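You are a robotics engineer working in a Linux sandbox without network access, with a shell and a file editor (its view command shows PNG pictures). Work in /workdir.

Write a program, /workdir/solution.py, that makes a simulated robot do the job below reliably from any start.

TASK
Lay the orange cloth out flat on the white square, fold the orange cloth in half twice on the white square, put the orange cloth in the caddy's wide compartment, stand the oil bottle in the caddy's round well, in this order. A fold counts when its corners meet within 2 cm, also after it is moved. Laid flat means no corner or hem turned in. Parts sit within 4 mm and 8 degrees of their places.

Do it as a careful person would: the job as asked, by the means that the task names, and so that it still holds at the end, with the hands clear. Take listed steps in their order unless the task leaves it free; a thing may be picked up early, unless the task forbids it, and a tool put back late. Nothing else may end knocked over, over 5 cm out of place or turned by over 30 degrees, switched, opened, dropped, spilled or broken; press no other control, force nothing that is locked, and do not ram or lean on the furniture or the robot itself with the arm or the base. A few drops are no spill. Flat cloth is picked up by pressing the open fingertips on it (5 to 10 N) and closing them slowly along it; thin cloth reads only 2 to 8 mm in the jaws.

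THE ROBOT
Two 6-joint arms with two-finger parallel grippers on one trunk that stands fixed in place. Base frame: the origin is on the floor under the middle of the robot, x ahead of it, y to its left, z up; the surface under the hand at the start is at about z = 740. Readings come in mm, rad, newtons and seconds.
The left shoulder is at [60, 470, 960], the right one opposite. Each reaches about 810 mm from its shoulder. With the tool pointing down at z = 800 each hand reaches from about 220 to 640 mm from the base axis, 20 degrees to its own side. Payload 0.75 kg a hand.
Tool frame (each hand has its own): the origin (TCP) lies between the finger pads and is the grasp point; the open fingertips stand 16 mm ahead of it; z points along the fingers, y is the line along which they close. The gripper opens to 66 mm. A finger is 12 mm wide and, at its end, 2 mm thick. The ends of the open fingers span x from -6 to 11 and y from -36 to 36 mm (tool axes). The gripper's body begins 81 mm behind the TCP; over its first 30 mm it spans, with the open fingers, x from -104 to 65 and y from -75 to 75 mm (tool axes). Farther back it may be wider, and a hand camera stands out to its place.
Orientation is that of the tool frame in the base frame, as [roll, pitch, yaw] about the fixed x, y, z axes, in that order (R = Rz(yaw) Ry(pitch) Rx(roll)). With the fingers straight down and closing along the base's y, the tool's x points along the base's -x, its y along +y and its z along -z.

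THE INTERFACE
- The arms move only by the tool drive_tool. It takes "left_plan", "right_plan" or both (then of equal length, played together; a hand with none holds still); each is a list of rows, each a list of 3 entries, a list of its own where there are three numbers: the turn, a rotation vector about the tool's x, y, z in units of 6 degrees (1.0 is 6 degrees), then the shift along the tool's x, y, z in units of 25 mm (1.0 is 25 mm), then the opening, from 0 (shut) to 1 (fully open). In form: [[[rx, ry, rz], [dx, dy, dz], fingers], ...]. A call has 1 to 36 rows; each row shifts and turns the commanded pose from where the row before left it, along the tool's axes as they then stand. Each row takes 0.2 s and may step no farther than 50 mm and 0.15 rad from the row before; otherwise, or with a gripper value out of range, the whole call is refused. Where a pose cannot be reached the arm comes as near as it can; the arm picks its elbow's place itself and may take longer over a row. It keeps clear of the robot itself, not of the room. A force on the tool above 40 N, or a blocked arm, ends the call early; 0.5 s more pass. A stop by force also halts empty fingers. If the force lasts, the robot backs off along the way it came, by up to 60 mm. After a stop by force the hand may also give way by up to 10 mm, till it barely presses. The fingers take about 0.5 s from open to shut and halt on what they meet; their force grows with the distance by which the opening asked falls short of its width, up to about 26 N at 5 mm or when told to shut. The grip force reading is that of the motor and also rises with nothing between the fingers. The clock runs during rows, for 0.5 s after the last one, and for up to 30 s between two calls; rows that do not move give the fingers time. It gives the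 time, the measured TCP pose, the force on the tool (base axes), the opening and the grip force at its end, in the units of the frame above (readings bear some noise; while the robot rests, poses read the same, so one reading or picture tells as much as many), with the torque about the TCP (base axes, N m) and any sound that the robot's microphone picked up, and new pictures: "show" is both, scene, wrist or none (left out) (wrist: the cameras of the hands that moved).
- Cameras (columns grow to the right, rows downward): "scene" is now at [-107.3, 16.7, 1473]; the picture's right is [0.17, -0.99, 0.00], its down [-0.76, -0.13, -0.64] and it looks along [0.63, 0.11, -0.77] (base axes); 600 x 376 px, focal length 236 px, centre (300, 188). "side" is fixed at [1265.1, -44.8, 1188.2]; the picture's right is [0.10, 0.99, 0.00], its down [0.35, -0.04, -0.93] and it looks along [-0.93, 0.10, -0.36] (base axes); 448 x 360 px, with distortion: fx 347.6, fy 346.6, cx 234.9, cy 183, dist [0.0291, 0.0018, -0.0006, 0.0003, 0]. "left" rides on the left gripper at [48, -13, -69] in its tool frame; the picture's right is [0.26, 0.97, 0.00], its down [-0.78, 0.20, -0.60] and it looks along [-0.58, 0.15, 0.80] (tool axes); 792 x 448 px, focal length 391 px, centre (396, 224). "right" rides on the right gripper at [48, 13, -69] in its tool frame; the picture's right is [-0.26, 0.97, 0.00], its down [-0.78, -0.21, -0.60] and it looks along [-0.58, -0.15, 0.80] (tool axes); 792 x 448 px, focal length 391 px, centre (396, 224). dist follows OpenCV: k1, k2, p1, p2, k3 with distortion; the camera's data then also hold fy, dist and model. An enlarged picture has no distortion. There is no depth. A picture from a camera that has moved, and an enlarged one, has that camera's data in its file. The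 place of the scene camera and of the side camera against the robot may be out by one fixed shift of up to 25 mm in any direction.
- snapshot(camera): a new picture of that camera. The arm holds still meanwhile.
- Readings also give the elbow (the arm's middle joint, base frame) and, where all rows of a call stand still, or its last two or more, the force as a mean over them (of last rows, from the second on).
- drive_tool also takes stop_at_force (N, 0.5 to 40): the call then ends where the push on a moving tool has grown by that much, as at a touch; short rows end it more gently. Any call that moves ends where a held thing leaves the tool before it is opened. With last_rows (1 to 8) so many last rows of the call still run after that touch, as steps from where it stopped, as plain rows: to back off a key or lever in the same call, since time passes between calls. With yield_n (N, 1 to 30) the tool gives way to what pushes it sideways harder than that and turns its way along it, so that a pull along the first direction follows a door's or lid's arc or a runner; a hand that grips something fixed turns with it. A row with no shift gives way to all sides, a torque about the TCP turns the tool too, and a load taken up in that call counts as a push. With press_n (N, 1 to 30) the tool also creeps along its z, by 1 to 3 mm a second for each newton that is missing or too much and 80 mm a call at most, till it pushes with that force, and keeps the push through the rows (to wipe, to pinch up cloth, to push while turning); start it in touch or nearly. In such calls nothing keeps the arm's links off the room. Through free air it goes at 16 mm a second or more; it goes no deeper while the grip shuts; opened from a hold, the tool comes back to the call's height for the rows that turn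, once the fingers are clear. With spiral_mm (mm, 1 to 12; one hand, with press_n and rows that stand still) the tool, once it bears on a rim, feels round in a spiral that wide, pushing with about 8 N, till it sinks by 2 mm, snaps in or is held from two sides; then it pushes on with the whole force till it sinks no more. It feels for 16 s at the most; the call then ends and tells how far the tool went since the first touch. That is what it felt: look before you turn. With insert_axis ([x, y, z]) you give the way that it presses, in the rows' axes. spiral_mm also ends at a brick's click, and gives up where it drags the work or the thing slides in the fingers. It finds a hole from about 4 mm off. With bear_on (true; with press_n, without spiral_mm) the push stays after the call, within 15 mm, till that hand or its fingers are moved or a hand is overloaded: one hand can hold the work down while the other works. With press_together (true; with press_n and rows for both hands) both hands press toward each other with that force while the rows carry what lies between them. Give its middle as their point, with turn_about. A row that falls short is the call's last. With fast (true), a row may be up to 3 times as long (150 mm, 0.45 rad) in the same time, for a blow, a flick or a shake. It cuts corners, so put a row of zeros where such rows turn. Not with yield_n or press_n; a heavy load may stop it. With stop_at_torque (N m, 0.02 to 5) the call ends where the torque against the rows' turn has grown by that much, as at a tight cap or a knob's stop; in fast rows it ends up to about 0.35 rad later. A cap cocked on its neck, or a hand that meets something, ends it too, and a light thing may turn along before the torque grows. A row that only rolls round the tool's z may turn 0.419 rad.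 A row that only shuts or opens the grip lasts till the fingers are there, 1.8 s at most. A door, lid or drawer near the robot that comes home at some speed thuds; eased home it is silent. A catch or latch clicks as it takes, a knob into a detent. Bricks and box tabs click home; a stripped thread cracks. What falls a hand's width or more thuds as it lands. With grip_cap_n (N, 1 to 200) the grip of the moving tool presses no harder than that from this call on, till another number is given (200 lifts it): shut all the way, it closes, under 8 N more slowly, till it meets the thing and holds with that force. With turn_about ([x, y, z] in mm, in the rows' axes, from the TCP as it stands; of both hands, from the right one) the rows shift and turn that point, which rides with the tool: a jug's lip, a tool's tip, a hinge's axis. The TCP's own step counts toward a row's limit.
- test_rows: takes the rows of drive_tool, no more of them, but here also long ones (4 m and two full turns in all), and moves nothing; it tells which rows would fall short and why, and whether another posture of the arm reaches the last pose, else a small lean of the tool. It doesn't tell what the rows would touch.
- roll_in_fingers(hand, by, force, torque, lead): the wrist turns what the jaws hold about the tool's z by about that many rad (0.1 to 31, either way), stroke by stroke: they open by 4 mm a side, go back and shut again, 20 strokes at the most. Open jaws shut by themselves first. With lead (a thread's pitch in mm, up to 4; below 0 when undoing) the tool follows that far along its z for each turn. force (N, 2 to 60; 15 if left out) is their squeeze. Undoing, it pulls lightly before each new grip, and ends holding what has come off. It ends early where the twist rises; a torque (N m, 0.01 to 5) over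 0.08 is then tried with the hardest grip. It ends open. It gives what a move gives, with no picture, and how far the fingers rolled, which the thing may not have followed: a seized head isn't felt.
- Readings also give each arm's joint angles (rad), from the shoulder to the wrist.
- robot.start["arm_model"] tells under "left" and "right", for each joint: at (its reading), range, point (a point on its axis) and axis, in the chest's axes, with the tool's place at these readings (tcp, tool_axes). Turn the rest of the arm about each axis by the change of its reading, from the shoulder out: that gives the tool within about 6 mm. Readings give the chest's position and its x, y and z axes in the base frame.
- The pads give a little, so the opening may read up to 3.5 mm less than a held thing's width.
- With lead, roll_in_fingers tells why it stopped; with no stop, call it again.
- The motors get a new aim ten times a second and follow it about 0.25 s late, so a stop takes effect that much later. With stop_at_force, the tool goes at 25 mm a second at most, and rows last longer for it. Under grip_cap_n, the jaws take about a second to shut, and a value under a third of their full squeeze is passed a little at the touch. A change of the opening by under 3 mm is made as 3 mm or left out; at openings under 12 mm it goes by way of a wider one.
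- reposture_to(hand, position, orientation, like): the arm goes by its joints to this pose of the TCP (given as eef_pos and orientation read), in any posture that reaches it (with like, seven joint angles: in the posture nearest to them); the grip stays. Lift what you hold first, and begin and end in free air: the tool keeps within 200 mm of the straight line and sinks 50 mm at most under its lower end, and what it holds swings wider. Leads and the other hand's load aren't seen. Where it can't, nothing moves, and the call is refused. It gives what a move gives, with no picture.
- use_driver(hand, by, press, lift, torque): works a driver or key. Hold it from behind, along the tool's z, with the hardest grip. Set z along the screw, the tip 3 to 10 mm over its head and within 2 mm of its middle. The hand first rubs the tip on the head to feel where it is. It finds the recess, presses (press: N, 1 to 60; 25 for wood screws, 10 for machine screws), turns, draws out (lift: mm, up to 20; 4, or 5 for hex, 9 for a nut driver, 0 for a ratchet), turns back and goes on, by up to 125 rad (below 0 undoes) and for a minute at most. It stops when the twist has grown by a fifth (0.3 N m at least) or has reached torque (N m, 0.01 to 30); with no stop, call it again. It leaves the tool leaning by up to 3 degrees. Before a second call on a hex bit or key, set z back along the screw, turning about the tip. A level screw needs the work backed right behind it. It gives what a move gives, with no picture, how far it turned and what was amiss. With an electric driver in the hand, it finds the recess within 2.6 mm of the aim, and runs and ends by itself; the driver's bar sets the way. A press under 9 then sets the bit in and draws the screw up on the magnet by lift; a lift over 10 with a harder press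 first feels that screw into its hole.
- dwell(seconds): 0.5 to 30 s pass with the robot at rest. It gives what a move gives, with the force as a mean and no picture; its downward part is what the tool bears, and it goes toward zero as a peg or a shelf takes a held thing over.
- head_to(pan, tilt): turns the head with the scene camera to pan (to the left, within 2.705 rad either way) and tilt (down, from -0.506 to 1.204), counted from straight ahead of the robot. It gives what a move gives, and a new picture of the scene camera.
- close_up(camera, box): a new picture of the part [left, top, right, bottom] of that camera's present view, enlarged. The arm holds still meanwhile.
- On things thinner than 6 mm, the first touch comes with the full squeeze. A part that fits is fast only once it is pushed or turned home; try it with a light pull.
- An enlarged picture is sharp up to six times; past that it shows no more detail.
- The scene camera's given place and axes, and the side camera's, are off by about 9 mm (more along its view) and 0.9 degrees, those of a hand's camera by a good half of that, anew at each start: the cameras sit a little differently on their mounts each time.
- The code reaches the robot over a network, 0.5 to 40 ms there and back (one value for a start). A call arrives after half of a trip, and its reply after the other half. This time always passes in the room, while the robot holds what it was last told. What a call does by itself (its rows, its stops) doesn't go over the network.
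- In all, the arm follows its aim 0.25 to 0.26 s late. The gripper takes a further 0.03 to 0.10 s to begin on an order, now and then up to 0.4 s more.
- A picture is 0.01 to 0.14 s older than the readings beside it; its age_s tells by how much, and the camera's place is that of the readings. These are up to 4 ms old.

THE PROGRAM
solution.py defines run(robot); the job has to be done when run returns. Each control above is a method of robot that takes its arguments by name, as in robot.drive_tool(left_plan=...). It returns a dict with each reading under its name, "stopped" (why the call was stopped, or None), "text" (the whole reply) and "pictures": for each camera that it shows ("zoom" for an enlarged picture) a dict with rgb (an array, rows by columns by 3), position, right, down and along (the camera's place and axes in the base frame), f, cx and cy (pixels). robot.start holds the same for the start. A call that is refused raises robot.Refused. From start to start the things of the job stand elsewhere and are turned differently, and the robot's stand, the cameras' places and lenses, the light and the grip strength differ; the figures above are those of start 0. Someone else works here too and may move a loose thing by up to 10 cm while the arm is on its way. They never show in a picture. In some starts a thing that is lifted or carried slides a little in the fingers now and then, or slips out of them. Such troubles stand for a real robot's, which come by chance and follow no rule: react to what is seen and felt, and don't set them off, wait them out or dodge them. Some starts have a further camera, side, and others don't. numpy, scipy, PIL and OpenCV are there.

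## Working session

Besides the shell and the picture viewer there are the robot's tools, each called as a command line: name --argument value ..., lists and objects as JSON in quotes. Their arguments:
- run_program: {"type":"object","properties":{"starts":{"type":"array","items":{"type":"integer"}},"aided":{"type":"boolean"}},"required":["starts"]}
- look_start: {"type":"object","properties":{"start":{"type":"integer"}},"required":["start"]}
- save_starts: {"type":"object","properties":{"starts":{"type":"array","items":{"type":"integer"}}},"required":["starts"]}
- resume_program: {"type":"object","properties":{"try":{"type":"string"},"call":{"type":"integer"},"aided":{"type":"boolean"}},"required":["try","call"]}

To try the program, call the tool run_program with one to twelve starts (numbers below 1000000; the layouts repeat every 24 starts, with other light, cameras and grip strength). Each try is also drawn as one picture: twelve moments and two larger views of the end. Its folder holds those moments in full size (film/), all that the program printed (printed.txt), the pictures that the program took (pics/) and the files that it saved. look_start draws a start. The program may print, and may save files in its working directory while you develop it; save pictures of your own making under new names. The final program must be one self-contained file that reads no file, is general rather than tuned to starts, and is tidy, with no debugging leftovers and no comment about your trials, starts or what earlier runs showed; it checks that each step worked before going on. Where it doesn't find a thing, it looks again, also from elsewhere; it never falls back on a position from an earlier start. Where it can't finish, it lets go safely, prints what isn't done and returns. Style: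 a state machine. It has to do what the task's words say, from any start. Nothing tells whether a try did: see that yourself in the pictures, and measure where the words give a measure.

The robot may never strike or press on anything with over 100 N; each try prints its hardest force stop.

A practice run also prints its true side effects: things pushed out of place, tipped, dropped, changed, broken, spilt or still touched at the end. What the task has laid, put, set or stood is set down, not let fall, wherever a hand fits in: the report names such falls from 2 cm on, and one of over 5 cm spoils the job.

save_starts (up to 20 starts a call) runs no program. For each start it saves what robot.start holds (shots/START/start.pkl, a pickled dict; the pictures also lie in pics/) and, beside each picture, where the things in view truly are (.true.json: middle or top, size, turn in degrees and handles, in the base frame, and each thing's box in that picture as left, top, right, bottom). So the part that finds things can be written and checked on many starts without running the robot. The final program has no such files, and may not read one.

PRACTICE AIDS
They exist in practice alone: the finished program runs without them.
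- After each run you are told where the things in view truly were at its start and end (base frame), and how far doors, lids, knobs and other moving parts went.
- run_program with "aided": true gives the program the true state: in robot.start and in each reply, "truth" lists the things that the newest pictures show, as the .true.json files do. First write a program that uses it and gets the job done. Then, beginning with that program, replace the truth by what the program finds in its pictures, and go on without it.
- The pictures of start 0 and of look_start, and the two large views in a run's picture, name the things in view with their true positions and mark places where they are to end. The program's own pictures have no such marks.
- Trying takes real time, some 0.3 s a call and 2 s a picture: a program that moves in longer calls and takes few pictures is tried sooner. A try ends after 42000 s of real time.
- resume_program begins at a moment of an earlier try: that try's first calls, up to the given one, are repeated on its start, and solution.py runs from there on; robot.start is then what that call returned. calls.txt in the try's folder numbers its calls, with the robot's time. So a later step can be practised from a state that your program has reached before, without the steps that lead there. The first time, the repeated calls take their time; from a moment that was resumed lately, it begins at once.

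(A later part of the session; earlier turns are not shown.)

View /workdir/pics/m_scene2.png

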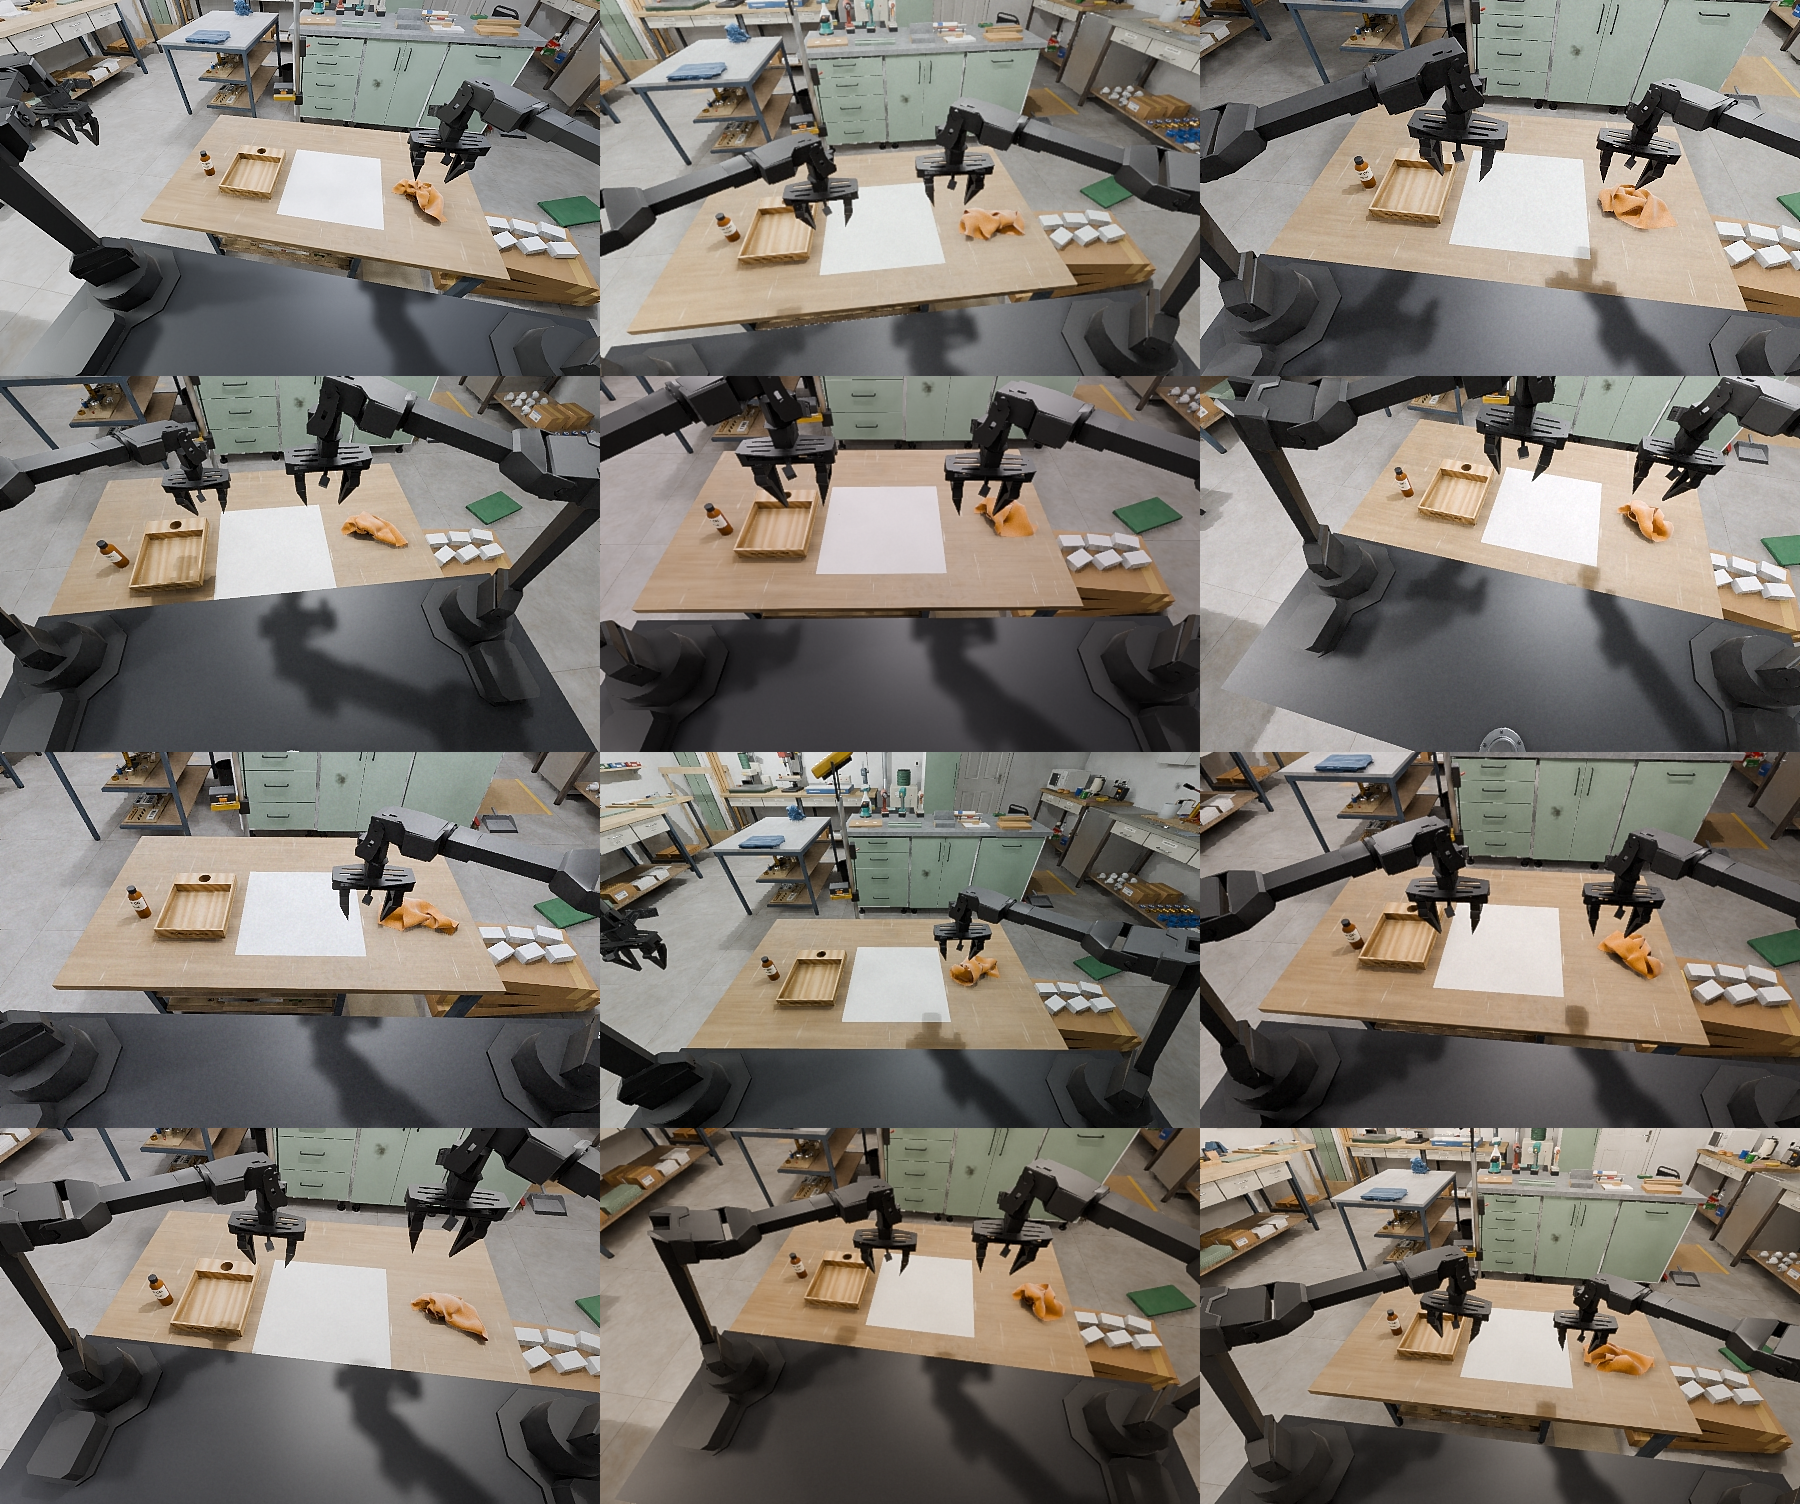

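```bash
cd /workdir
cat > solution.py <<'E'
import numpy as np, time
def run(robot):
    def p(r,tag):
        print(tag, r['time_s'], r['stopped'], r['left_eef_pos'], r['left_orientation'], r['left_contact_force'], r['right_eef_pos'], r['right_orientation'], r['right_contact_force'], r['right_grip_width'], round(time.time()-t0,1))
    t0=time.time()
    p(robot.start,'start')
    print(robot.start.get('truth'))
    z=[[0,0,0],[0,0,0],1]
    r=robot.drive_tool(right_plan=[z]);p(r,'zero');print(r['text']);print(r.keys())
    for i in range(3):
        r=robot.drive_tool(right_plan=[z]);p(r,'zero')
    for i in range(4):
        r=robot.drive_tool(right_plan=[[[0,0,0],[0,0,1],1]]);p(r,'z25')
    for i in range(4):
        r=robot.drive_tool(right_plan=[[[0,0,0],[0,0,-1],1]]);p(r,'z-25')
    for i in range(4):
        r=robot.drive_tool(right_plan=[[[0,0,0],[0,-.08,0],1]]);p(r,'y-2')
    r=robot.drive_tool(right_plan=[[[0,0,0],[0,-1.6,0],1]]*8,left_plan=[[[0,0,0],[0,1.6,0],1]]*8,show='both');p(r,'y-320')
    print(r.get('truth'))
    r=robot.dwell(seconds=1);p(r,'dwell')
    r=robot.head_to(pan=0,tilt=0.9);p(r,'head');print({k:v for k,v in r['pictures']['scene'].items() if k!='rgb'})
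    r=robot.close_up(camera='scene',box=[200,120,400,270]);print(r['text']);print({k:(v if k!='rgb' else v.shape) for k,v in r['pictures']['zoom'].items()}, time.time()-t0)
    r=robot.close_up(camera='scene',box=[340,160,440,250]);print({k:(v if k!='rgb' else v.shape) for k,v in r['pictures']['zoom'].items()}, time.time()-t0)
    r=robot.close_up(camera='side',box=[40,170,160,260]);print({k:(v if k!='rgb' else v.shape) for k,v in r['pictures']['zoom'].items()}, time.time()-t0)
    r=robot.snapshot(camera='right');print(r.keys(), time.time()-t0)
    r=robot.test_rows(right_plan=[[[0,0,0],[-20,0,0],1]]);print(r, time.time()-t0)
    r=robot.reposture_to(hand='right',position=[434,-340,900],orientation=[np.pi,0,np.pi]);p(r,'repost');print(r['text'])
    r=robot.drive_tool(right_plan=[z],show='wrist');p(r,'zero')
    r=robot.reposture_to(hand='right',position=[434,-150,800],orientation=[np.pi,0,np.pi]);p(r,'repost')
    for i in range(12):
        r=robot.drive_tool(right_plan=[[[0,0,0],[0,0,.24],1]]);p(r,'z6')
    r=robot.drive_tool(right_plan=[z],show='both');p(r,'zero')
E
```

```text
(no output)
```

run_program --starts '[0]' --aided true

```text
start 0: the program ran to its end; ended at 29 s after 40 calls; force stops 1, the hardest at 41 N; side effects: none; picture: runs/003_start0/film.png
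truly, at the start (base frame, mm): orange cloth middle [434.0, -340.0, 761.0], its own corners [[487.0, -353.0, 741.0], [456.0, -250.0, 741.0], [454.0, -362.0, 773.0], [384.0, -446.0, 742.0]], 22% lying open; white square top [450.0, 60.0, 740.0], turned -90.0 degrees; caddy's wide compartment top [425.0, 390.0, 746.0], turned -90.0 degrees; brown oil bottle middle [402.0, 564.0, 797.0], turned -81.0 degrees; wooden care caddy middle [450.0, 390.0, 760.0], turned -90.0 degrees
truly, at the end (base frame, mm): orange cloth middle [434.0, -340.0, 761.0], its own corners [[487.0, -353.0, 741.0], [456.0, -250.0, 741.0], [454.0, -362.0, 773.0], [384.0, -446.0, 742.0]], 22% lying open; white square top [450.0, 60.0, 740.0], turned -90.0 degrees; caddy's wide compartment top [425.0, 390.0, 746.0], turned -90.0 degrees; brown oil bottle middle [402.0, 564.0, 797.0], turned -81.0 degrees; wooden care caddy middle [450.0, 390.0, 760.0], turned -90.0 degrees; cutlery insert leaflet middle [681.0, 120.0, 558.0], turned -90.0 degrees
0], [0.0, 0.0, 1.0]]
head pan, tilt: [-0.002, 0.899]
zero 18.6 None [310.7, 493.4, 1093.9] [-3.139, -0.012, 3.14] [3.7, 0.5, 1.9] [429.0, -342.1, 895.2] [-3.137, -0.019, -3.138] [-7.2, -2.1, 1.6] 65.9 70.9
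repost 19.8 None [310.1, 493.7, 1094.1] [-3.139, -0.012, 3.14] [3.3, -0.9, 0.0] [427.3, -152.9, 794.3] [-3.128, -0.016, -3.133] [-6.4, -6.5, 2.6] 65.9 73.3
z6 20.5 None [310.1, 493.7, 1094.1] [-3.139, -0.012, 3.14] [2.8, -0.6, -1.3] [428.9, -152.0, 789.2] [-3.131, -0.014, -3.135] [-4.5, -2.8, 3.3] 65.9 74.6
z6 21.2 None [310.1, 493.7, 1094.1] [-3.139, -0.012, 3.14] [3.6, -0.5, -1.2] [429.5, -151.6, 783.5] [-3.133, -0.012, -3.134] [-2.9, -2.6, 2.5] 65.9 76.0
z6 22.0 None [310.0, 493.7, 1094.1] [-3.139, -0.012, 3.14] [1.2, 0.0, -0.7] [429.9, -151.1, 778.5] [-3.134, -0.01, -3.134] [-2.4, -1.5, 3.6] 65.9 77.3
z6 22.7 None [310.0, 493.7, 1094.2] [-3.139, -0.012, 3.14] [2.1, 0.2, 0.1] [429.9, -151.2, 772.6] [-3.135, -0.009, -3.137] [-0.9, -0.9, 2.6] 65.9 79.2
z6 23.4 None [310.0, 493.7, 1094.2] [-3.139, -0.012, 3.14] [2.3, 0.0, -0.3] [430.2, -151.1, 766.2] [-3.135, -0.009, -3.137] [-1.3, -2.0, 3.5] 65.9 80.3
z6 24.1 None [309.9, 493.7, 1094.2] [-3.139, -0.012, 3.14] [2.8, -0.3, -0.7] [430.1, -151.1, 761.0] [-3.135, -0.009, -3.137] [-1.2, -1.6, 4.2] 65.9 81.6
z6 24.8 None [309.9, 493.7, 1094.2] [-3.139, -0.012, 3.14] [2.6, 0.6, 0.3] [430.4, -150.9, 757.6] [-3.135, -0.009, -3.137] [-3.7, -2.2, 9.8] 65.9 82.9
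z6 25.5 None [309.9, 493.7, 1094.3] [-3.139, -0.012, 3.14] [2.1, -0.3, 0.0] [430.8, -151.0, 757.5] [-3.134, -0.007, 3.138] [-5.8, -4.1, 19.8] 65.9 84.1
z6 26.3 None [309.8, 493.7, 1094.3] [-3.139, -0.012, 3.14] [2.1, -0.2, -0.9] [431.3, -151.2, 757.5] [-3.135, -0.005, 3.133] [-11.0, -9.2, 29.6] 65.9 85.3
z6 27.2 stopped in row 1 (right hand): the force on the tool passed its limit at 41 N (the readings are from after the stop); the commanded pose is now the measured one [309.8, 493.7, 1094.3] [-3.139, -0.012, 3.14] [-0.5, -0.2, -0.6] [431.4, -151.3, 757.5] [-3.133, -0.005, 3.122] [1.2, 3.0, 3.0] 65.9 86.9
z6 27.9 None [309.8, 493.7, 1094.3] [-3.139, -0.012, 3.14] [-0.6, -0.4, -0.7] [431.4, -151.3, 757.5] [-3.135, -0.005, 3.122] [-2.2, -1.6, 9.3] 65.9 88.7
z6 28.6 None [309.9, 493.7, 1094.4] [-3.139, -0.012, 3.14] [-1.2, 0.7, 0.2] [431.8, -151.3, 757.5] [-3.135, -0.004, 3.115] [-8.4, -6.5, 21.2] 65.9 89.9
zero 29.4 None [309.9, 493.7, 1094.4] [-3.139, -0.012, 3.14] [-1.2, -0.6, -1.1] [431.8, -151.3, 757.5] [-3.135, -0.004, 3.115] [-8.6, -7.1, 21.8] 65.9 92.5
```

```bash
cd /workdir; ls -R runs/003_start0 | head -60; cut -c1-900 runs/003_start0/printed.txt | head -90; head -12 runs/003_start0/calls.txt
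```

```text
runs/003_start0:
calls.txt
film
film.png
pics
printed.txt
solution.py

runs/003_start0/film:
00_0s.png
01_5s.png
02_5s.png
03_10s.png
04_14s.png
05_16s.png
06_16s.png
07_22s.png
08_27s.png
09_29s.png
10_29s.png
11_29s.png

runs/003_start0/pics:
000_left.json
000_left.png
000_right.json
000_right.png
000_scene.json
000_scene.png
000_side.json
000_side.png
019_left.json
019_left.png
019_right.json
019_right.png
019_scene.json
019_scene.png
021_scene.json
021_scene.png
022_zoom.json
022_zoom.png
023_zoom.json
023_zoom.png
024_zoom.json
024_zoom.png
025_right.json
025_right.png
028_right.json
028_right.png
044_right.json
044_right.png
044_scene.json
044_scene.png
start 0.0 None [308.4, 172.5, 1092.4] [3.131, -0.009, 3.14] [0.6, -0.4, 0.4] [321.1, -146.2, 1040.8] [-3.131, -0.009, -3.137] [-0.2, -0.7, -0.1] 65.9 0.0
[{'name': 'orange cloth', 'centre': [434.0, -340.0, 761.0], 'corners': [[334.0, -350.0, 742.0], [384.0, -446.0, 742.0], [504.0, -318.0, 761.0], [456.0, -250.0, 741.0]], 'top_z': 795.0, 'own_corners': [[487.0, -353.0, 741.0], [456.0, -250.0, 741.0], [454.0, -362.0, 773.0], [384.0, -446.0, 742.0]], 'lies_open': 0.22}, {'name': 'white square', 'top': [450.0, 60.0, 740.0], 'size': [380.0, 380.0], 'yaw': -90.0}, {'name': "caddy's wide compartment", 'top': [425.0, 390.0, 746.0], 'size': [190.0, 196.0], 'yaw': -90.0}, {'name': 'brown oil bottle', 'centre': [402.0, 564.0, 797.0], 'size': [40.0, 40.0, 114.0], 'yaw': -81.0, 'tilt': 0, 'foot_top_z': [740.0, 854.0]}, {'name': 'wooden care caddy', 'centre': [450.0, 390.0, 760.0], 'size': [204.0, 260.0, 40.0], 'yaw': -90.0, 'tilt': 0, 'foot_top_z': [740.0, 780.0]}]
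zero 0.8 None [308.4, 172.5, 1092.4] [3.131, -0.009, 3.14] [1.4, -0.8, 1.9] [321.6, -146.6, 1040.8] [-3.129, -0.007, -3.137] [0.1, -1.0, 0.1] 65.9 2.5
time_s: 0.8
left_eef_pos: [308.4, 172.5, 1092.4]
left_orientation: [3.131, -0.009, 3.14]
left_contact_force: [1.4, -0.8, 1.9]
left_mean force: [0.79, -1.53, 1.67]
left_wrist_torque: [0.2, 0.13, 0.03]
left_grip_width: 65.9
left_grip_force: 0.0
left_joint angles: [0.874, 0.113, 0.0, 1.319, 0.0, 1.723, 0.871]
left_elbow: [120.0, 398.0, 1250.9]
right_eef_pos: [321.6, -146.6, 1040.8]
right_orientation: [-3.129, -0.007, -3.137]
right_contact_force: [0.1, -1.0, 0.1]
right_mean force: [-0.18, -0.48, -0.21]
right_wrist_torque: [0.05, 0.09, 0.06]
right_grip_width: 65.9
right_grip_force: 0.0
right_joint angles: [0.892, 0.204, 0.0, 1.37, -0.002, 1.583, 0.887]
right_elbow: [135.2, -377.1, 1242.3]
right joints allow a turn about the tool's z of: [2.094, -3.84]
chest position: [-0.3, 0.0, 960.1]
chest axes: [[1.0, 0.0, 0.0], [0.0, 1.0, 0.0], [0.0, 0.0, 1.0]]
head pan, tilt: [0.166, 0.874]
dict_keys(['stopped', 'text', 'time_s', 'left_eef_pos', 'left_orientation', 'left_contact_force', 'left_mean force', 'left_wrist_torque', 'left_grip_width', 'left_grip_force', 'left_joint angles', 'left_elbow', 'right_eef_pos', 'right_orientation', 'right_contact_force', 'right_mean force', 'right_wrist_torque', 'right_grip_width', 'right_grip_force', 'right_joint angles', 'right_elbow', "right joints allow a turn about the tool's z of", 'chest position', 'chest axes', 'head pan, tilt', 'truth', 'pictures'])
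zero 1.5 None [308.4, 172.5, 1092.4] [3.131, -0.009, 3.14] [1.2, -0.9, 1.9] [321.5, -146.5, 1040.8] [-3.129, -0.007, -3.137] [0.0, 0.0, -0.1] 65.9 4.9
zero 2.2 None [308.4, 172.5, 1092.4] [3.131, -0.009, 3.14] [1.7, -2.0, 2.2] [321.5, -146.5, 1040.8] [-3.129, -0.007, -3.137] [-0.1, 0.1, 0.5] 65.9 7.2
zero 2.9 None [308.4, 172.5, 1092.3] [3.131, -0.009, 3.14] [2.6, -2.2, 1.6] [321.5, -146.5, 1040.8] [-3.129, -0.007, -3.137] [0.4, -0.8, 0.3] 65.9 9.5
z25 3.6 None [308.4, 172.5, 1092.3] [3.131, -0.009, 3.14] [1.5, -1.7, 1.1] [321.5, -145.5, 1021.6] [-3.134, -0.002, -3.138] [1.7, -0.1, 4.2] 65.9 11.6
z25 4.3 None [308.4, 172.5, 1092.3] [3.131, -0.009, 3.14] [0.9, -1.2, 0.9] [321.3, -145.9, 997.3] [-3.137, -0.001, -3.137] [0.6, 0.7, 3.5] 65.9 14.0
z25 5.1 None [308.4, 172.5, 1092.3] [3.131, -0.009, 3.14] [1.4, -1.8, 0.6] [320.9, -146.2, 972.0] [-3.137, -0.001, -3.137] [0.7, 0.5, 4.3] 65.9 16.5
z25 5.8 None [308.4, 172.5, 1092.2] [3.131, -0.009, 3.14] [1.3, -1.6, 0.9] [320.3, -146.4, 947.5] [-3.137, -0.001, -3.137] [0.0, 0.8, 3.7] 65.9 19.3
z-25 6.5 None [308.4, 172.5, 1092.2] [3.131, -0.009, 3.14] [0.9, -1.2, 0.9] [319.4, -147.7, 958.6] [-3.117, -0.018, -3.138] [-0.5, 0.5, -5.4] 65.9 21.4
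z-25 7.2 None [308.4, 172.5, 1092.2] [3.131, -0.009, 3.14] [0.9, -0.4, 1.0] [320.0, -147.3, 982.1] [-3.113, -0.021, -3.138] [1.7, 2.4, -5.1] 65.9 23.5
z-25 7.9 None [308.4, 172.5, 1092.2] [3.131, -0.009, 3.14] [1.5, -1.0, 1.1] [321.0, -146.0, 1006.5] [-3.113, -0.019, -3.138] [1.9, 0.2, -5.6] 65.9 25.0
z-25 8.8 None [308.4, 172.5, 1092.2] [3.131, -0.009, 3.14] [0.1, -0.1, 1.2] [320.5, -146.6, 1031.9] [-3.113, -0.019, -3.138] [0.9, 0.9, -5.5] 65.9 28.2
y-2 9.6 None [308.4, 172.5, 1092.2] [3.131, -0.009, 3.14] [0.1, -0.8, 1.1] [320.6, -146.4, 1032.8] [-3.115, -0.019, -3.136] [2.6, 4.5, -3.3] 65.9 30.3
y-2 10.3 None [308.4, 172.5, 1092.1] [3.131, -0.009, 3.14] [0.3, -0.8, 1.8] [321.7, -147.6, 1034.6] [-3.119, -0.015, -3.136] [5.8, 8.3, 0.2] 65.9 32.2
y-2 11.0 None [308.4, 172.5, 1092.1] [3.131, -0.009, 3.14] [0.2, -0.6, 0.3] [321.9, -148.8, 1035.3] [-3.119, -0.015, -3.136] [7.9, 10.2, 3.4] 65.9 34.6
y-2 11.7 None [308.4, 172.5, 1092.1] [3.131, -0.009, 3.14] [0.5, -0.7, 0.6] [321.5, -150.6, 1036.0] [-3.121, -0.016, -3.136] [8.5, 11.5, 2.8] 65.9 36.5
y-320 13.8 None [311.2, 493.3, 1094.1] [-3.139, -0.011, -3.141] [4.8, 0.7, 1.1] [325.4, -472.9, 1043.6] [-3.142, -0.011, -3.138] [7.9, -0.5, 2.1] 65.9 45.6
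[{'name': 'orange cloth', 'centre': [434.0, -340.0, 761.0], 'corners': [[334.0, -350.0, 742.0], [384.0, -446.0, 742.0], [504.0, -318.0, 761.0], [456.0, -250.0, 741.0]], 'top_z': 795.0, 'own_corners': [[487.0, -353.0, 741.0], [456.0, -250.0, 741.0], [454.0, -362.0, 773.0], [384.0, -446.0, 742.0]], 'lies_open': 0.22}, {'name': 'white square', 'top': [450.0, 60.0, 740.0], 'size': [380.0, 380.0], 'yaw': -90.0}, {'name': "caddy's wide compartment", 'top': [425.0, 390.0, 746.0], 'size': [190.0, 196.0], 'yaw': -90.0}, {'name': 'brown oil bottle', 'centre': [402.0, 564.0, 797.0], 'size': [40.0, 40.0, 114.0], 'yaw': -81.0, 'tilt': 0, 'foot_top_z': [740.0, 854.0]}, {'name': 'wooden care caddy', 'centre': [450.0, 390.0, 760.0], 'size': [204.0, 260.0, 40.0], 'yaw': -90.0, 'tilt': 0, 'foot_top_z': [740.0, 780.0]}]
dwell 15.3 None [311.0, 493.4, 1094.1] [-3.139, -0.011, 3.14] [5.0, -0.6, 2.9] [324.7, -473.1, 1043.5] [3.14, -0.011, -3.138] [7.6, 0.1, 1.1] 65.9 50.8
head 16.5 None [310.9, 493.4, 1094.0] [-3.139, -0.011, 3.14] [3.1, 0.4, 1.5] [324.6, -473.1, 1043.5] [3.14, -0.012, -3.138] [7.3, 0.2, 1.7] 65.9 55.9
{'position': array([-1.0790e+02, -1.0000e-01,  1.4706e+03]), 'right': array([-0.001, -1.   ,  0.   ]), 'down': array([-0.7827,  0.0008, -0.6224]), 'along': array([ 6.224e-01, -6.000e-04, -7.827e-01]), 'f': 235.6, 'cx': 300.0, 'cy': 188.0, 'age_s': 0.047}
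2.51 times; it has an f, cx and cy of its own
{'position': array([-1.0790e+02, -1.0000e-01,  1.4706e+03]), 'right': array([-0.001, -1.   ,  0.   ]), 'down': array([-0.7827,  0.0008, -0.6224]), 'along': array([ 6.224e-01, -7.000e-04, -7.827e-01]), 'f': 590.7, 'cx': 300.0, 'cy': 170.5, 'age_s': 0.034, 'rgb': (376, 600, 3)} 57.63829016685486
{'position': array([-1.0790e+02, -1.0000e-01,  1.4706e+03]), 'right': array([-0.0011, -1.    ,  0.    ]), 'down': array([-0.7827,  0.0008, -0.6224]), 'along': array([ 6.224e-01, -7.000e-04, -7.827e-01]), 'f': 984.5, 'cx': -76.0, 'cy': 117.0, 'age_s': 0.044, 'rgb': (376, 600, 3)} 58.9117968082428
{'position': array([1265.1,  -44.8, 1188.2]), 'right': array([0.1018, 0.9948, 0.    ]), 'down': array([ 0.3537, -0.0362, -0.9347]), 'along': array([-0.9298,  0.0952, -0.3556]), 'f': 1314.4, 'cx': 730.4, 'cy': 58.1, 'age_s': 0.101, 'rgb': (358, 448, 3)} 60.48478651046753
dict_keys(['stopped', 'text', 'taken', 'truth', 'pictures']) 62.061394929885864
{'stopped': None, 'text': 'right hand would fall short: row 1 (row 1: the arm is stretched; short by 230.0 mm and 0.0 rad; no clear posture reaches the last pose from here)', 'right hand would fall short': 'row 1 (row 1: the arm is stretched; short by 230.0 mm and 0.0 rad; no clear posture reaches the last pose from here)', 'truth': [{'name': 'orange cloth', 'centre': [434.0, -340.0, 761.0], 'corners': [[334.0, -350.0, 742.0], [384.0, -446.0, 742.0], [504.0, -318.0, 761.0], [456.0, -250.0, 741.0]], 'top_z': 795.0, 'own_corners': [[487.0, -353.0, 741.0], [456.0, -250.0, 741.0], [454.0, -362.0, 773.0], [384.0, -446.0, 742.0]], 'lies_open': 0.22}, {'name': 'white square', 'top': [450.0, 60.0, 740.0], 'size': [380.0, 380.0], 'yaw': -90.0}, {'name': "caddy's wide compartment", 'top': [425.0, 390.0, 746.0],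 'size': [190.0, 196.0], 'yaw': -90.0}, {'name': 'brown oil bottle', 'centre': [402.0, 5
repost 17.9 None [310.8, 493.4, 1094.0] [-3.139, -0.012, 3.14] [3.4, -0.1, 0.6] [428.5, -342.3, 895.4] [-3.137, -0.019, -3.138] [-8.2, -2.3, 0.1] 65.9 66.9
time_s: 17.9
left_eef_pos: [310.8, 493.4, 1094.0]
left_orientation: [-3.139, -0.012, 3.14]
left_contact_force: [3.4, -0.1, 0.6]
left_wrist_torque: [0.06, -0.15, 0.02]
left_grip_width: 65.9
left_grip_force: 0.0
left_joint angles: [-0.096, -0.34, 0.0, 1.808, 0.002, 1.688, -0.098]
left_elbow: [16.0, 466.0, 1263.0]
right_eef_pos: [428.5, -342.3, 895.4]
right_orientation: [-3.137, -0.019, -3.138]
right_contact_force: [-8.2, -2.3, 0.1]
right_wrist_torque: [-0.04, 0.24, 0.01]
right_grip_width: 65.9
right_grip_force: 0.1
right_joint angles: [0.333, 0.243, 0.0, 1.82, 0.002, 1.1, 0.328]
right_elbow: [183.1, -428.0, 1237.0]
chest position: [-0.3, 0.0, 960.1]
chest axes: [[1.0, 0.0, 0.0], [0.0, 1.0, 0.0], [0.0, 0.0, 1.0]]
head pan, tilt: [-0.002, 0.899]
zero 18.6 None [310.7, 493.4, 1093.9] [-3.139, -0.012, 3.14] [3.7, 0.5, 1.9] [429.0, -342.1, 895.2] [-3.137, -0.019, -3.138] [-7.2, -2.1, 1.6] 65.9 70.9
repost 19.8 None [310.1, 493.7, 1094.1] [-3.139, -0.012, 3.14] [3.3, -0.9, 0.0] [427.3, -152.9, 794.3] [-3.128, -0.016, -3.133] [-6.4, -6.5, 2.6] 65.9 73.3
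z6 20.5 None [310.1, 493.7, 1094.1] [-3.139, -0.012, 3.14] [2.8, -0.6, -1.3] [428.9, -152.0, 789.2] [-3.131, -0.014, -3.135] [-4.5, -2.8, 3.3] 65.9 74.6
z6 21.2 None [310.1, 493.7, 1094.1] [-3.139, -0.012, 3.14] [3.6, -0.5, -1.2] [429.5, -151.6, 783.5] [-3.133, -0.012, -3.134] [-2.9, -2.6, 2.5] 65.9 76.0
z6 22.0 None [310.0, 493.7, 1094.1] [-3.139, -0.012, 3.14] [1.2, 0.0, -0.7] [429.9, -151.1, 778.5] [-3.134, -0.01, -3.134] [-2.4, -1.5, 3.6] 65.9 77.3
z6 22.7 None [310.0, 493.7, 1094.2] [-3.139, -0.012, 3.14] [2.1, 0.2, 0.1] [429.9, -151.2, 772.6] [-3.135, -0.009, -3.137] [-0.9, -0.9, 2.6] 65.9 79.2
z6 23.4 None [310.0, 493.7, 1094.2] [-3.139, -0.012, 3.14] [2.3, 0.0, -0.3] [430.2, -151.1, 766.2] [-3.135, -0.009, -3.137] [-1.3, -2.0, 3.5] 65.9 80.3
z6 24.1 None [309.9, 493.7, 1094.2] [-3.139, -0.012, 3.14] [2.8, -0.3, -0.7] [430.1, -151.1, 761.0] [-3.135, -0.009, -3.137] [-1.2, -1.6, 4.2] 65.9 81.6
z6 24.8 None [309.9, 493.7, 1094.2] [-3.139, -0.012, 3.14] [2.6, 0.6, 0.3] [430.4, -150.9, 757.6] [-3.135, -0.009, -3.137] [-3.7, -2.2, 9.8] 65.9 82.9
z6 25.5 None [309.9, 493.7, 1094.3] [-3.139, -0.012, 3.14] [2.1, -0.3, 0.0] [430.8, -151.0, 757.5] [-3.134, -0.007, 3.138] [-5.8, -4.1, 19.8] 65.9 84.1
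z6 26.3 None [309.8, 493.7, 1094.3] [-3.139, -0.012, 3.14] [2.1, -0.2, -0.9] [431.3, -151.2, 757.5] [-3.135, -0.005, 3.133] [-11.0, -9.2, 29.6] 65.9 85.3
z6 27.2 stopped in row 1 (right hand): the force on the tool passed its limit at 41 N (the readings are from after the stop); the commanded pose is now the measured one [309.8, 493.7, 1094.3] [-3.139, -0.012, 3.14] [-0.5, -0.2, -0.6] [431.4, -151.3, 757.5] [-3.133, -0.005, 3.122] [1.2, 3.0, 3.0] 65.9 86.9
z6 27.9 None [309.8, 493.7, 1094.3] [-3.139, -0.012, 3.14] [-0.6, -0.4, -0.7] [431.4, -151.3, 757.5] [-3.135, -0.005, 3.122] [-2.2, -1.6, 9.3] 65.9 88.7
z6 28.6 None [309.9, 493.7, 1094.4] [-3.139, -0.012, 3.14] [-1.2, 0.7, 0.2] [431.8, -151.3, 757.5] [-3.135, -0.004, 3.115] [-8.4, -6.5, 21.2] 65.9 89.9
zero 29.4 None [309.9, 493.7, 1094.4] [-3.139, -0.012, 3.14] [-1.2, -0.6, -1.1] [431.8, -151.3, 757.5] [-3.135, -0.004, 3.115] [-8.6, -7.1, 21.8] 65.9 92.5
1 0.8 s drive_tool
2 1.5 s drive_tool
3 2.2 s drive_tool
4 2.9 s drive_tool
5 3.6 s drive_tool
6 4.3 s drive_tool
7 5.1 s drive_tool
8 5.8 s drive_tool
9 6.5 s drive_tool
10 7.2 s drive_tool
11 7.9 s drive_tool
12 8.8 s drive_tool
```

```bash
cd /workdir && cat > mont.py <<'E'
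import sys,glob
from PIL import Image,ImageDraw
def mont(files,out,cols=3,w=600,h=None):
    ims=[Image.open(f).convert('RGB') for f in files]
    ims=[i.resize((w,int(i.height*w/i.width))) for i in ims]
    h=max(i.height for i in ims)
    W=Image.new('RGB',(w*cols,h*((len(ims)+cols-1)//cols)))
    for k,(i,f) in enumerate(zip(ims,files)):
        ImageDraw.Draw(i).text((3,3),'/'.join(f.split('/')[-3:]),fill=(255,255,0))
        W.paste(i,((k%cols)*w,(k//cols)*h))
    W.save(out)
if __name__=='__main__':
    mont(sys.argv[3:],'/workdir/pics/m.png',int(sys.argv[1]),int(sys.argv[2]))
E
cd runs/003_start0/pics && python3 /workdir/mont.py 3 600 021_scene.png 022_zoom.png 023_zoom.png 024_zoom.png 028_right.png 044_right.png
```

```text
(no output)
```

View /workdir/pics/m.png

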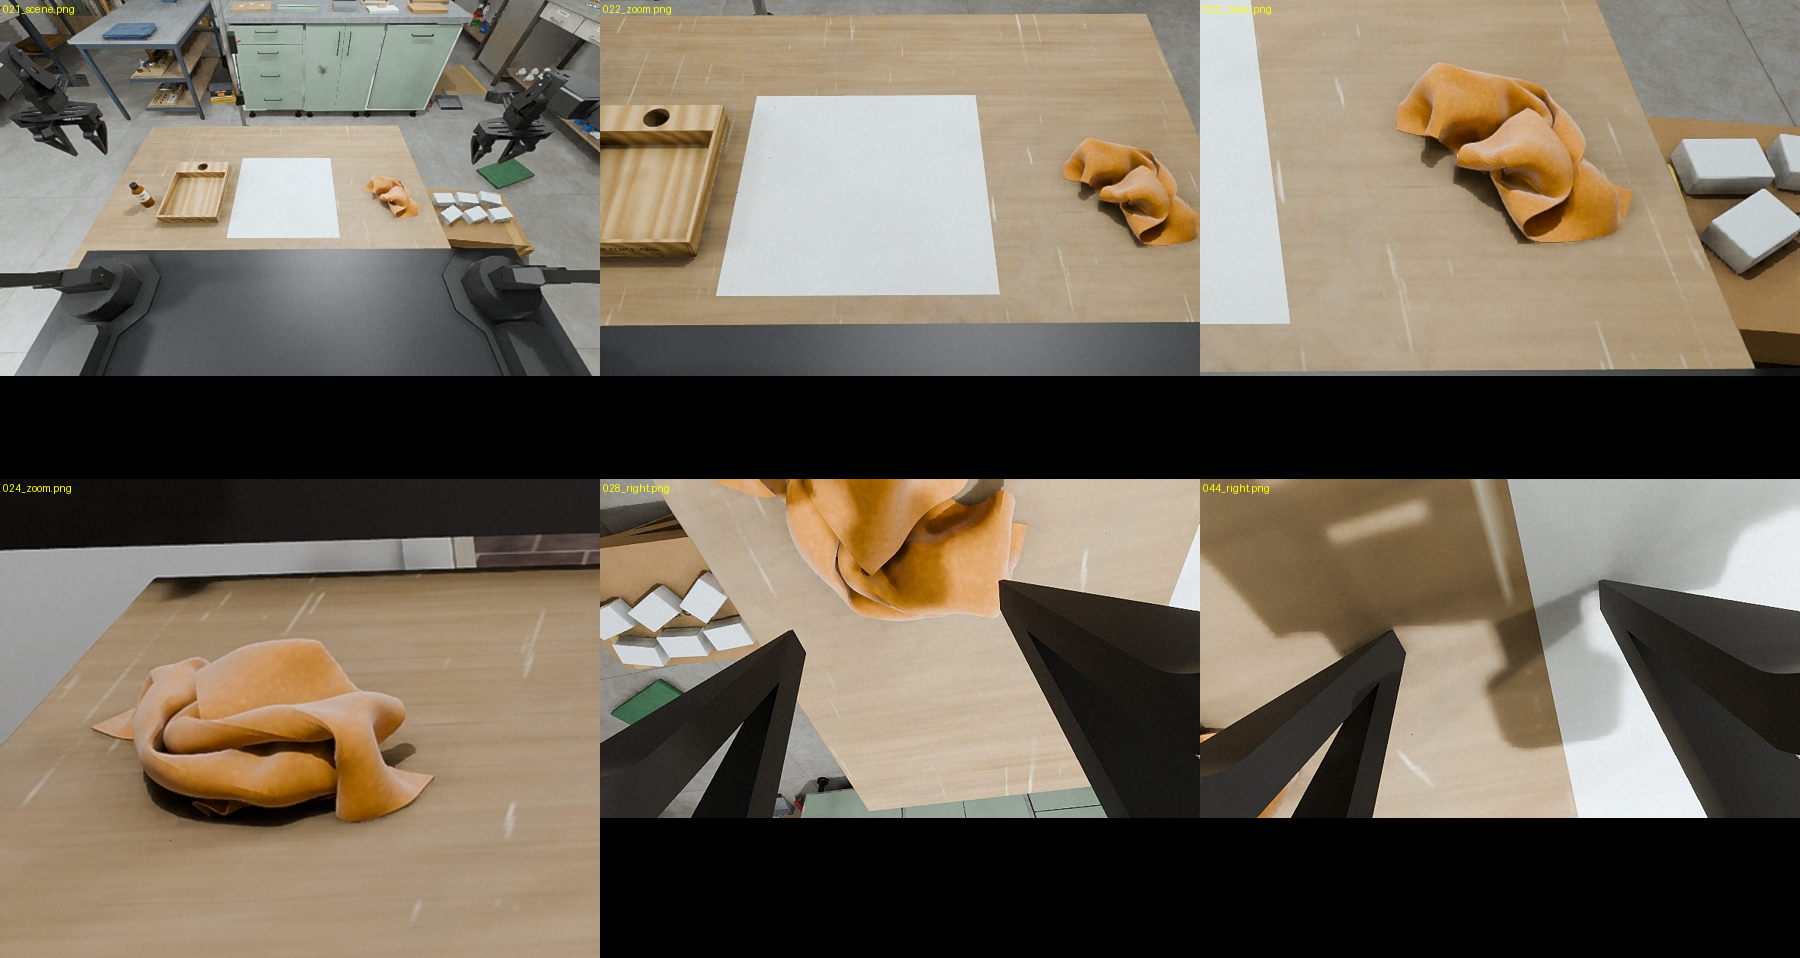

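```bash
cd /workdir
mkdir -p src && cat > src/base.py <<'E'
import numpy as np
import cv2
from scipy import ndimage, optimize
from scipy.spatial.transform import Rotation, Slerp

HANDS = ("left", "right")
SHOULDER = {"left": np.array([60.0, 470.0, 960.0]), "right": np.array([60.0, -470.0, 960.0])}
TIP = 16.0
FULL_OPEN = 66.0
UP = np.array([0.0, 0.0, 1.0])


def unit(v):
    v = np.asarray(v, float)
    return v / (np.linalg.norm(v) + 1e-12)


def heading(angle):
    return np.array([np.cos(angle), np.sin(angle)])


def at(xy, z):
    return np.array([xy[0], xy[1], z], float)


def attitude(yaw=0.0, tilt=0.0):
    """Tool axes with the fingers down, leaning by tilt toward the heading yaw; the jaws close level."""
    return Rotation.from_euler("ZY", [yaw, -tilt]).as_matrix() @ np.diag([-1.0, 1.0, -1.0])


class Arms:
    def __init__(self, robot):
        self.robot = robot
        self.last = robot.start
        self.aim = {h: self.read(h) for h in HANDS}
        self.opening = {h: float(np.clip(self.last[h + "_grip_width"] / FULL_OPEN, 0, 1)) for h in HANDS}
        for h in HANDS:
            if self.opening[h] < 0.2: self.opening[h] = 0.0

    def read(self, hand):
        axes = Rotation.from_euler("xyz", self.last[hand + "_orientation"]).as_matrix()
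        return np.array(self.last[hand + "_eef_pos"]) + TIP * axes[:, 2], axes

    def force(self, hand):
        return np.array(self.last.get(hand + "_mean force", self.last[hand + "_contact_force"]))

    def width(self, hand):
        return self.last[hand + "_grip_width"]

    def play(self, tracks, **options):
        """tracks: for each hand a list of (tip, axes, opening), one for each row."""
        count = len(next(iter(tracks.values())))
        for first in range(0, count, 36):
            plans = {}
            for hand, track in tracks.items():
                tip, axes = self.aim[hand]
                rows = []
                for new_tip, new_axes, opening in track[first:first + 36]:
                    shift = axes.T @ (new_tip - TIP * new_axes[:, 2] - tip + TIP * axes[:, 2])
                    turn = Rotation.from_matrix(axes.T @ new_axes).as_rotvec(degrees=True)
                    rows.append([(turn / 6).tolist(), (shift / 25).tolist(), float(opening)])
                    tip, axes = new_tip, new_axes
                plans[hand + "_plan"] = rows
            self.last = self.robot.drive_tool(**plans, **options)
            for hand, track in tracks.items():
                tip, axes, self.opening[hand] = track[first:first + 36][-1]
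                self.aim[hand] = (tip, axes)
            if self.last["stopped"]:
                print("STOP", self.last["stopped"])
                for hand in tracks:
                    self.aim[hand] = self.read(hand)
                return False
        return True

    def move(self, speed=200.0, options=None, **paths):
        """paths: for each hand waypoints (tip, axes or None, opening or None), equally many."""
        tracks = {h: [] for h in paths}
        now = {h: (*self.aim[h], self.opening[h]) for h in paths}
        for k in range(len(next(iter(paths.values())))):
            goal = {}
            steps = 1
            for h in paths:
                point = tuple(paths[h][k]) + (None,) * (3 - len(paths[h][k]))
                goal[h] = tuple(o if n is None else n for o, n in zip(now[h], point))
                angle = Rotation.from_matrix(now[h][1].T @ goal[h][1]).magnitude()
                steps = max(steps, np.linalg.norm(goal[h][0] - now[h][0]) / (0.2 * speed), angle / 0.14)
            steps = int(np.ceil(steps))
            for h in paths:
                turn = Rotation.from_matrix(now[h][1].T @ goal[h][1]).as_rotvec()
                for s in np.arange(1, steps + 1) / steps:
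                    tracks[h].append((now[h][0] + s * (goal[h][0] - now[h][0]),
                                      now[h][1] @ Rotation.from_rotvec(s * turn).as_matrix(),
                                      now[h][2] + s * (goal[h][2] - now[h][2])))
            now = goal
        return self.play(tracks, **(options or {}))

    def jaws(self, hands, opening, rows=3, **options):
        tracks = {h: [(*self.aim[h], o) for o in np.linspace(self.opening[h], opening, rows + 1)[1:]] for h in hands}
        return self.play(tracks, **options)
E
cat > src/exp_common.py <<'E'

import time
T0 = time.time()
np.set_printoptions(precision=1, suppress=True, linewidth=200)
def log(A, tag):
    s = f"{tag:10s} t={A.last['time_s']:.1f} real={time.time()-T0:.0f}"
    for h in HANDS:
        s += f" | {h[0]} aim{A.aim[h][0]} got{A.read(h)[0]} F{A.force(h)} w{A.width(h)}"
    print(s)
def truth(r, name='orange cloth'):
    for t in r.get('truth') or []:
        if t['name'] == name: return t
def proj(c, P):
    d = np.asarray(P, float) - c['position']
    return np.stack([c['cx'] + c['f'] * (d @ c['right']) / (d @ c['along']), c['cy'] + c['f'] * (d @ c['down']) / (d @ c['along'])], -1)
def zoom(robot, name, cam, P, r):
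    uv = proj(cam, P); k = cam['f'] * r / ((np.asarray(P) - cam['position']) @ cam['along'])
    H, W = cam['rgb'].shape[:2]
    rep = robot.close_up(camera=name, box=[int(max(0, uv[0] - k)), int(max(0, uv[1] - k)), int(min(W, uv[0] + k)), int(min(H, uv[1] + k))])
    t = truth(rep)
    if t: print('   cloth', t.get('own_corners'), t.get('lies_open'), t.get('top_z'), {k: v for k, v in t.items() if k not in ('own_corners','lies_open','top_z','name','corners')})
    return rep
E
cat > src/e1.py <<'E'

def run(robot):
    A = Arms(robot)
    C = np.array(truth(robot.start)['own_corners']); S = np.array(truth(robot.start, 'white square')['top'])
    side = robot.start['pictures']['side']
    sc = robot.head_to(pan=0, tilt=0.85)['pictures']['scene']
    mid = np.array(truth(robot.start)['centre'])
    c = C[1]; p = c[:2] + 20 * unit(mid[:2] - c[:2])
    R = attitude(np.radians(70), 0)
    A.move(right=[(at(p, 850), R, .6), (at(p, 755),)], left=[(np.array([330., 420, 1000]), attitude(-1.0, 0.6), 1)] * 2); log(A, 'hover')
    A.move(right=[(at(p, 733),)], speed=40, options=dict(show='wrist')); log(A, 'down')
    A.jaws(['right'], 0, 8, show='wrist'); log(A, 'shut')
    A.move(right=[(at(p, 850),)], speed=120, options=dict(show='wrist')); log(A, 'up')
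    q = np.array([S[0] - 30, -60])
    A.move(right=[(at(p, 1000),), (at(q, 1200), attitude(.8, 1.0))], speed=150); log(A, 'hang')
    robot.dwell(seconds=1)
    zoom(robot, 'scene', sc, at(q, 1000), 260); zoom(robot, 'side', side, at(q, 1000), 260); robot.snapshot(camera='left')
    A.move(right=[(at(q + [0, 150], 1170),), (at(q + [0, 0], 1000), attitude(.8, .6)), (at(q + [0, -270], 770), attitude(.8, .3))], speed=150); log(A, 'laid')
    zoom(robot, 'scene', sc, at(q + [0, -100], 740), 200); zoom(robot, 'side', side, at(q + [0, -100], 740), 260)
E
cat src/base.py src/exp_common.py src/e1.py > solution.py
```

```text
(no output)
```

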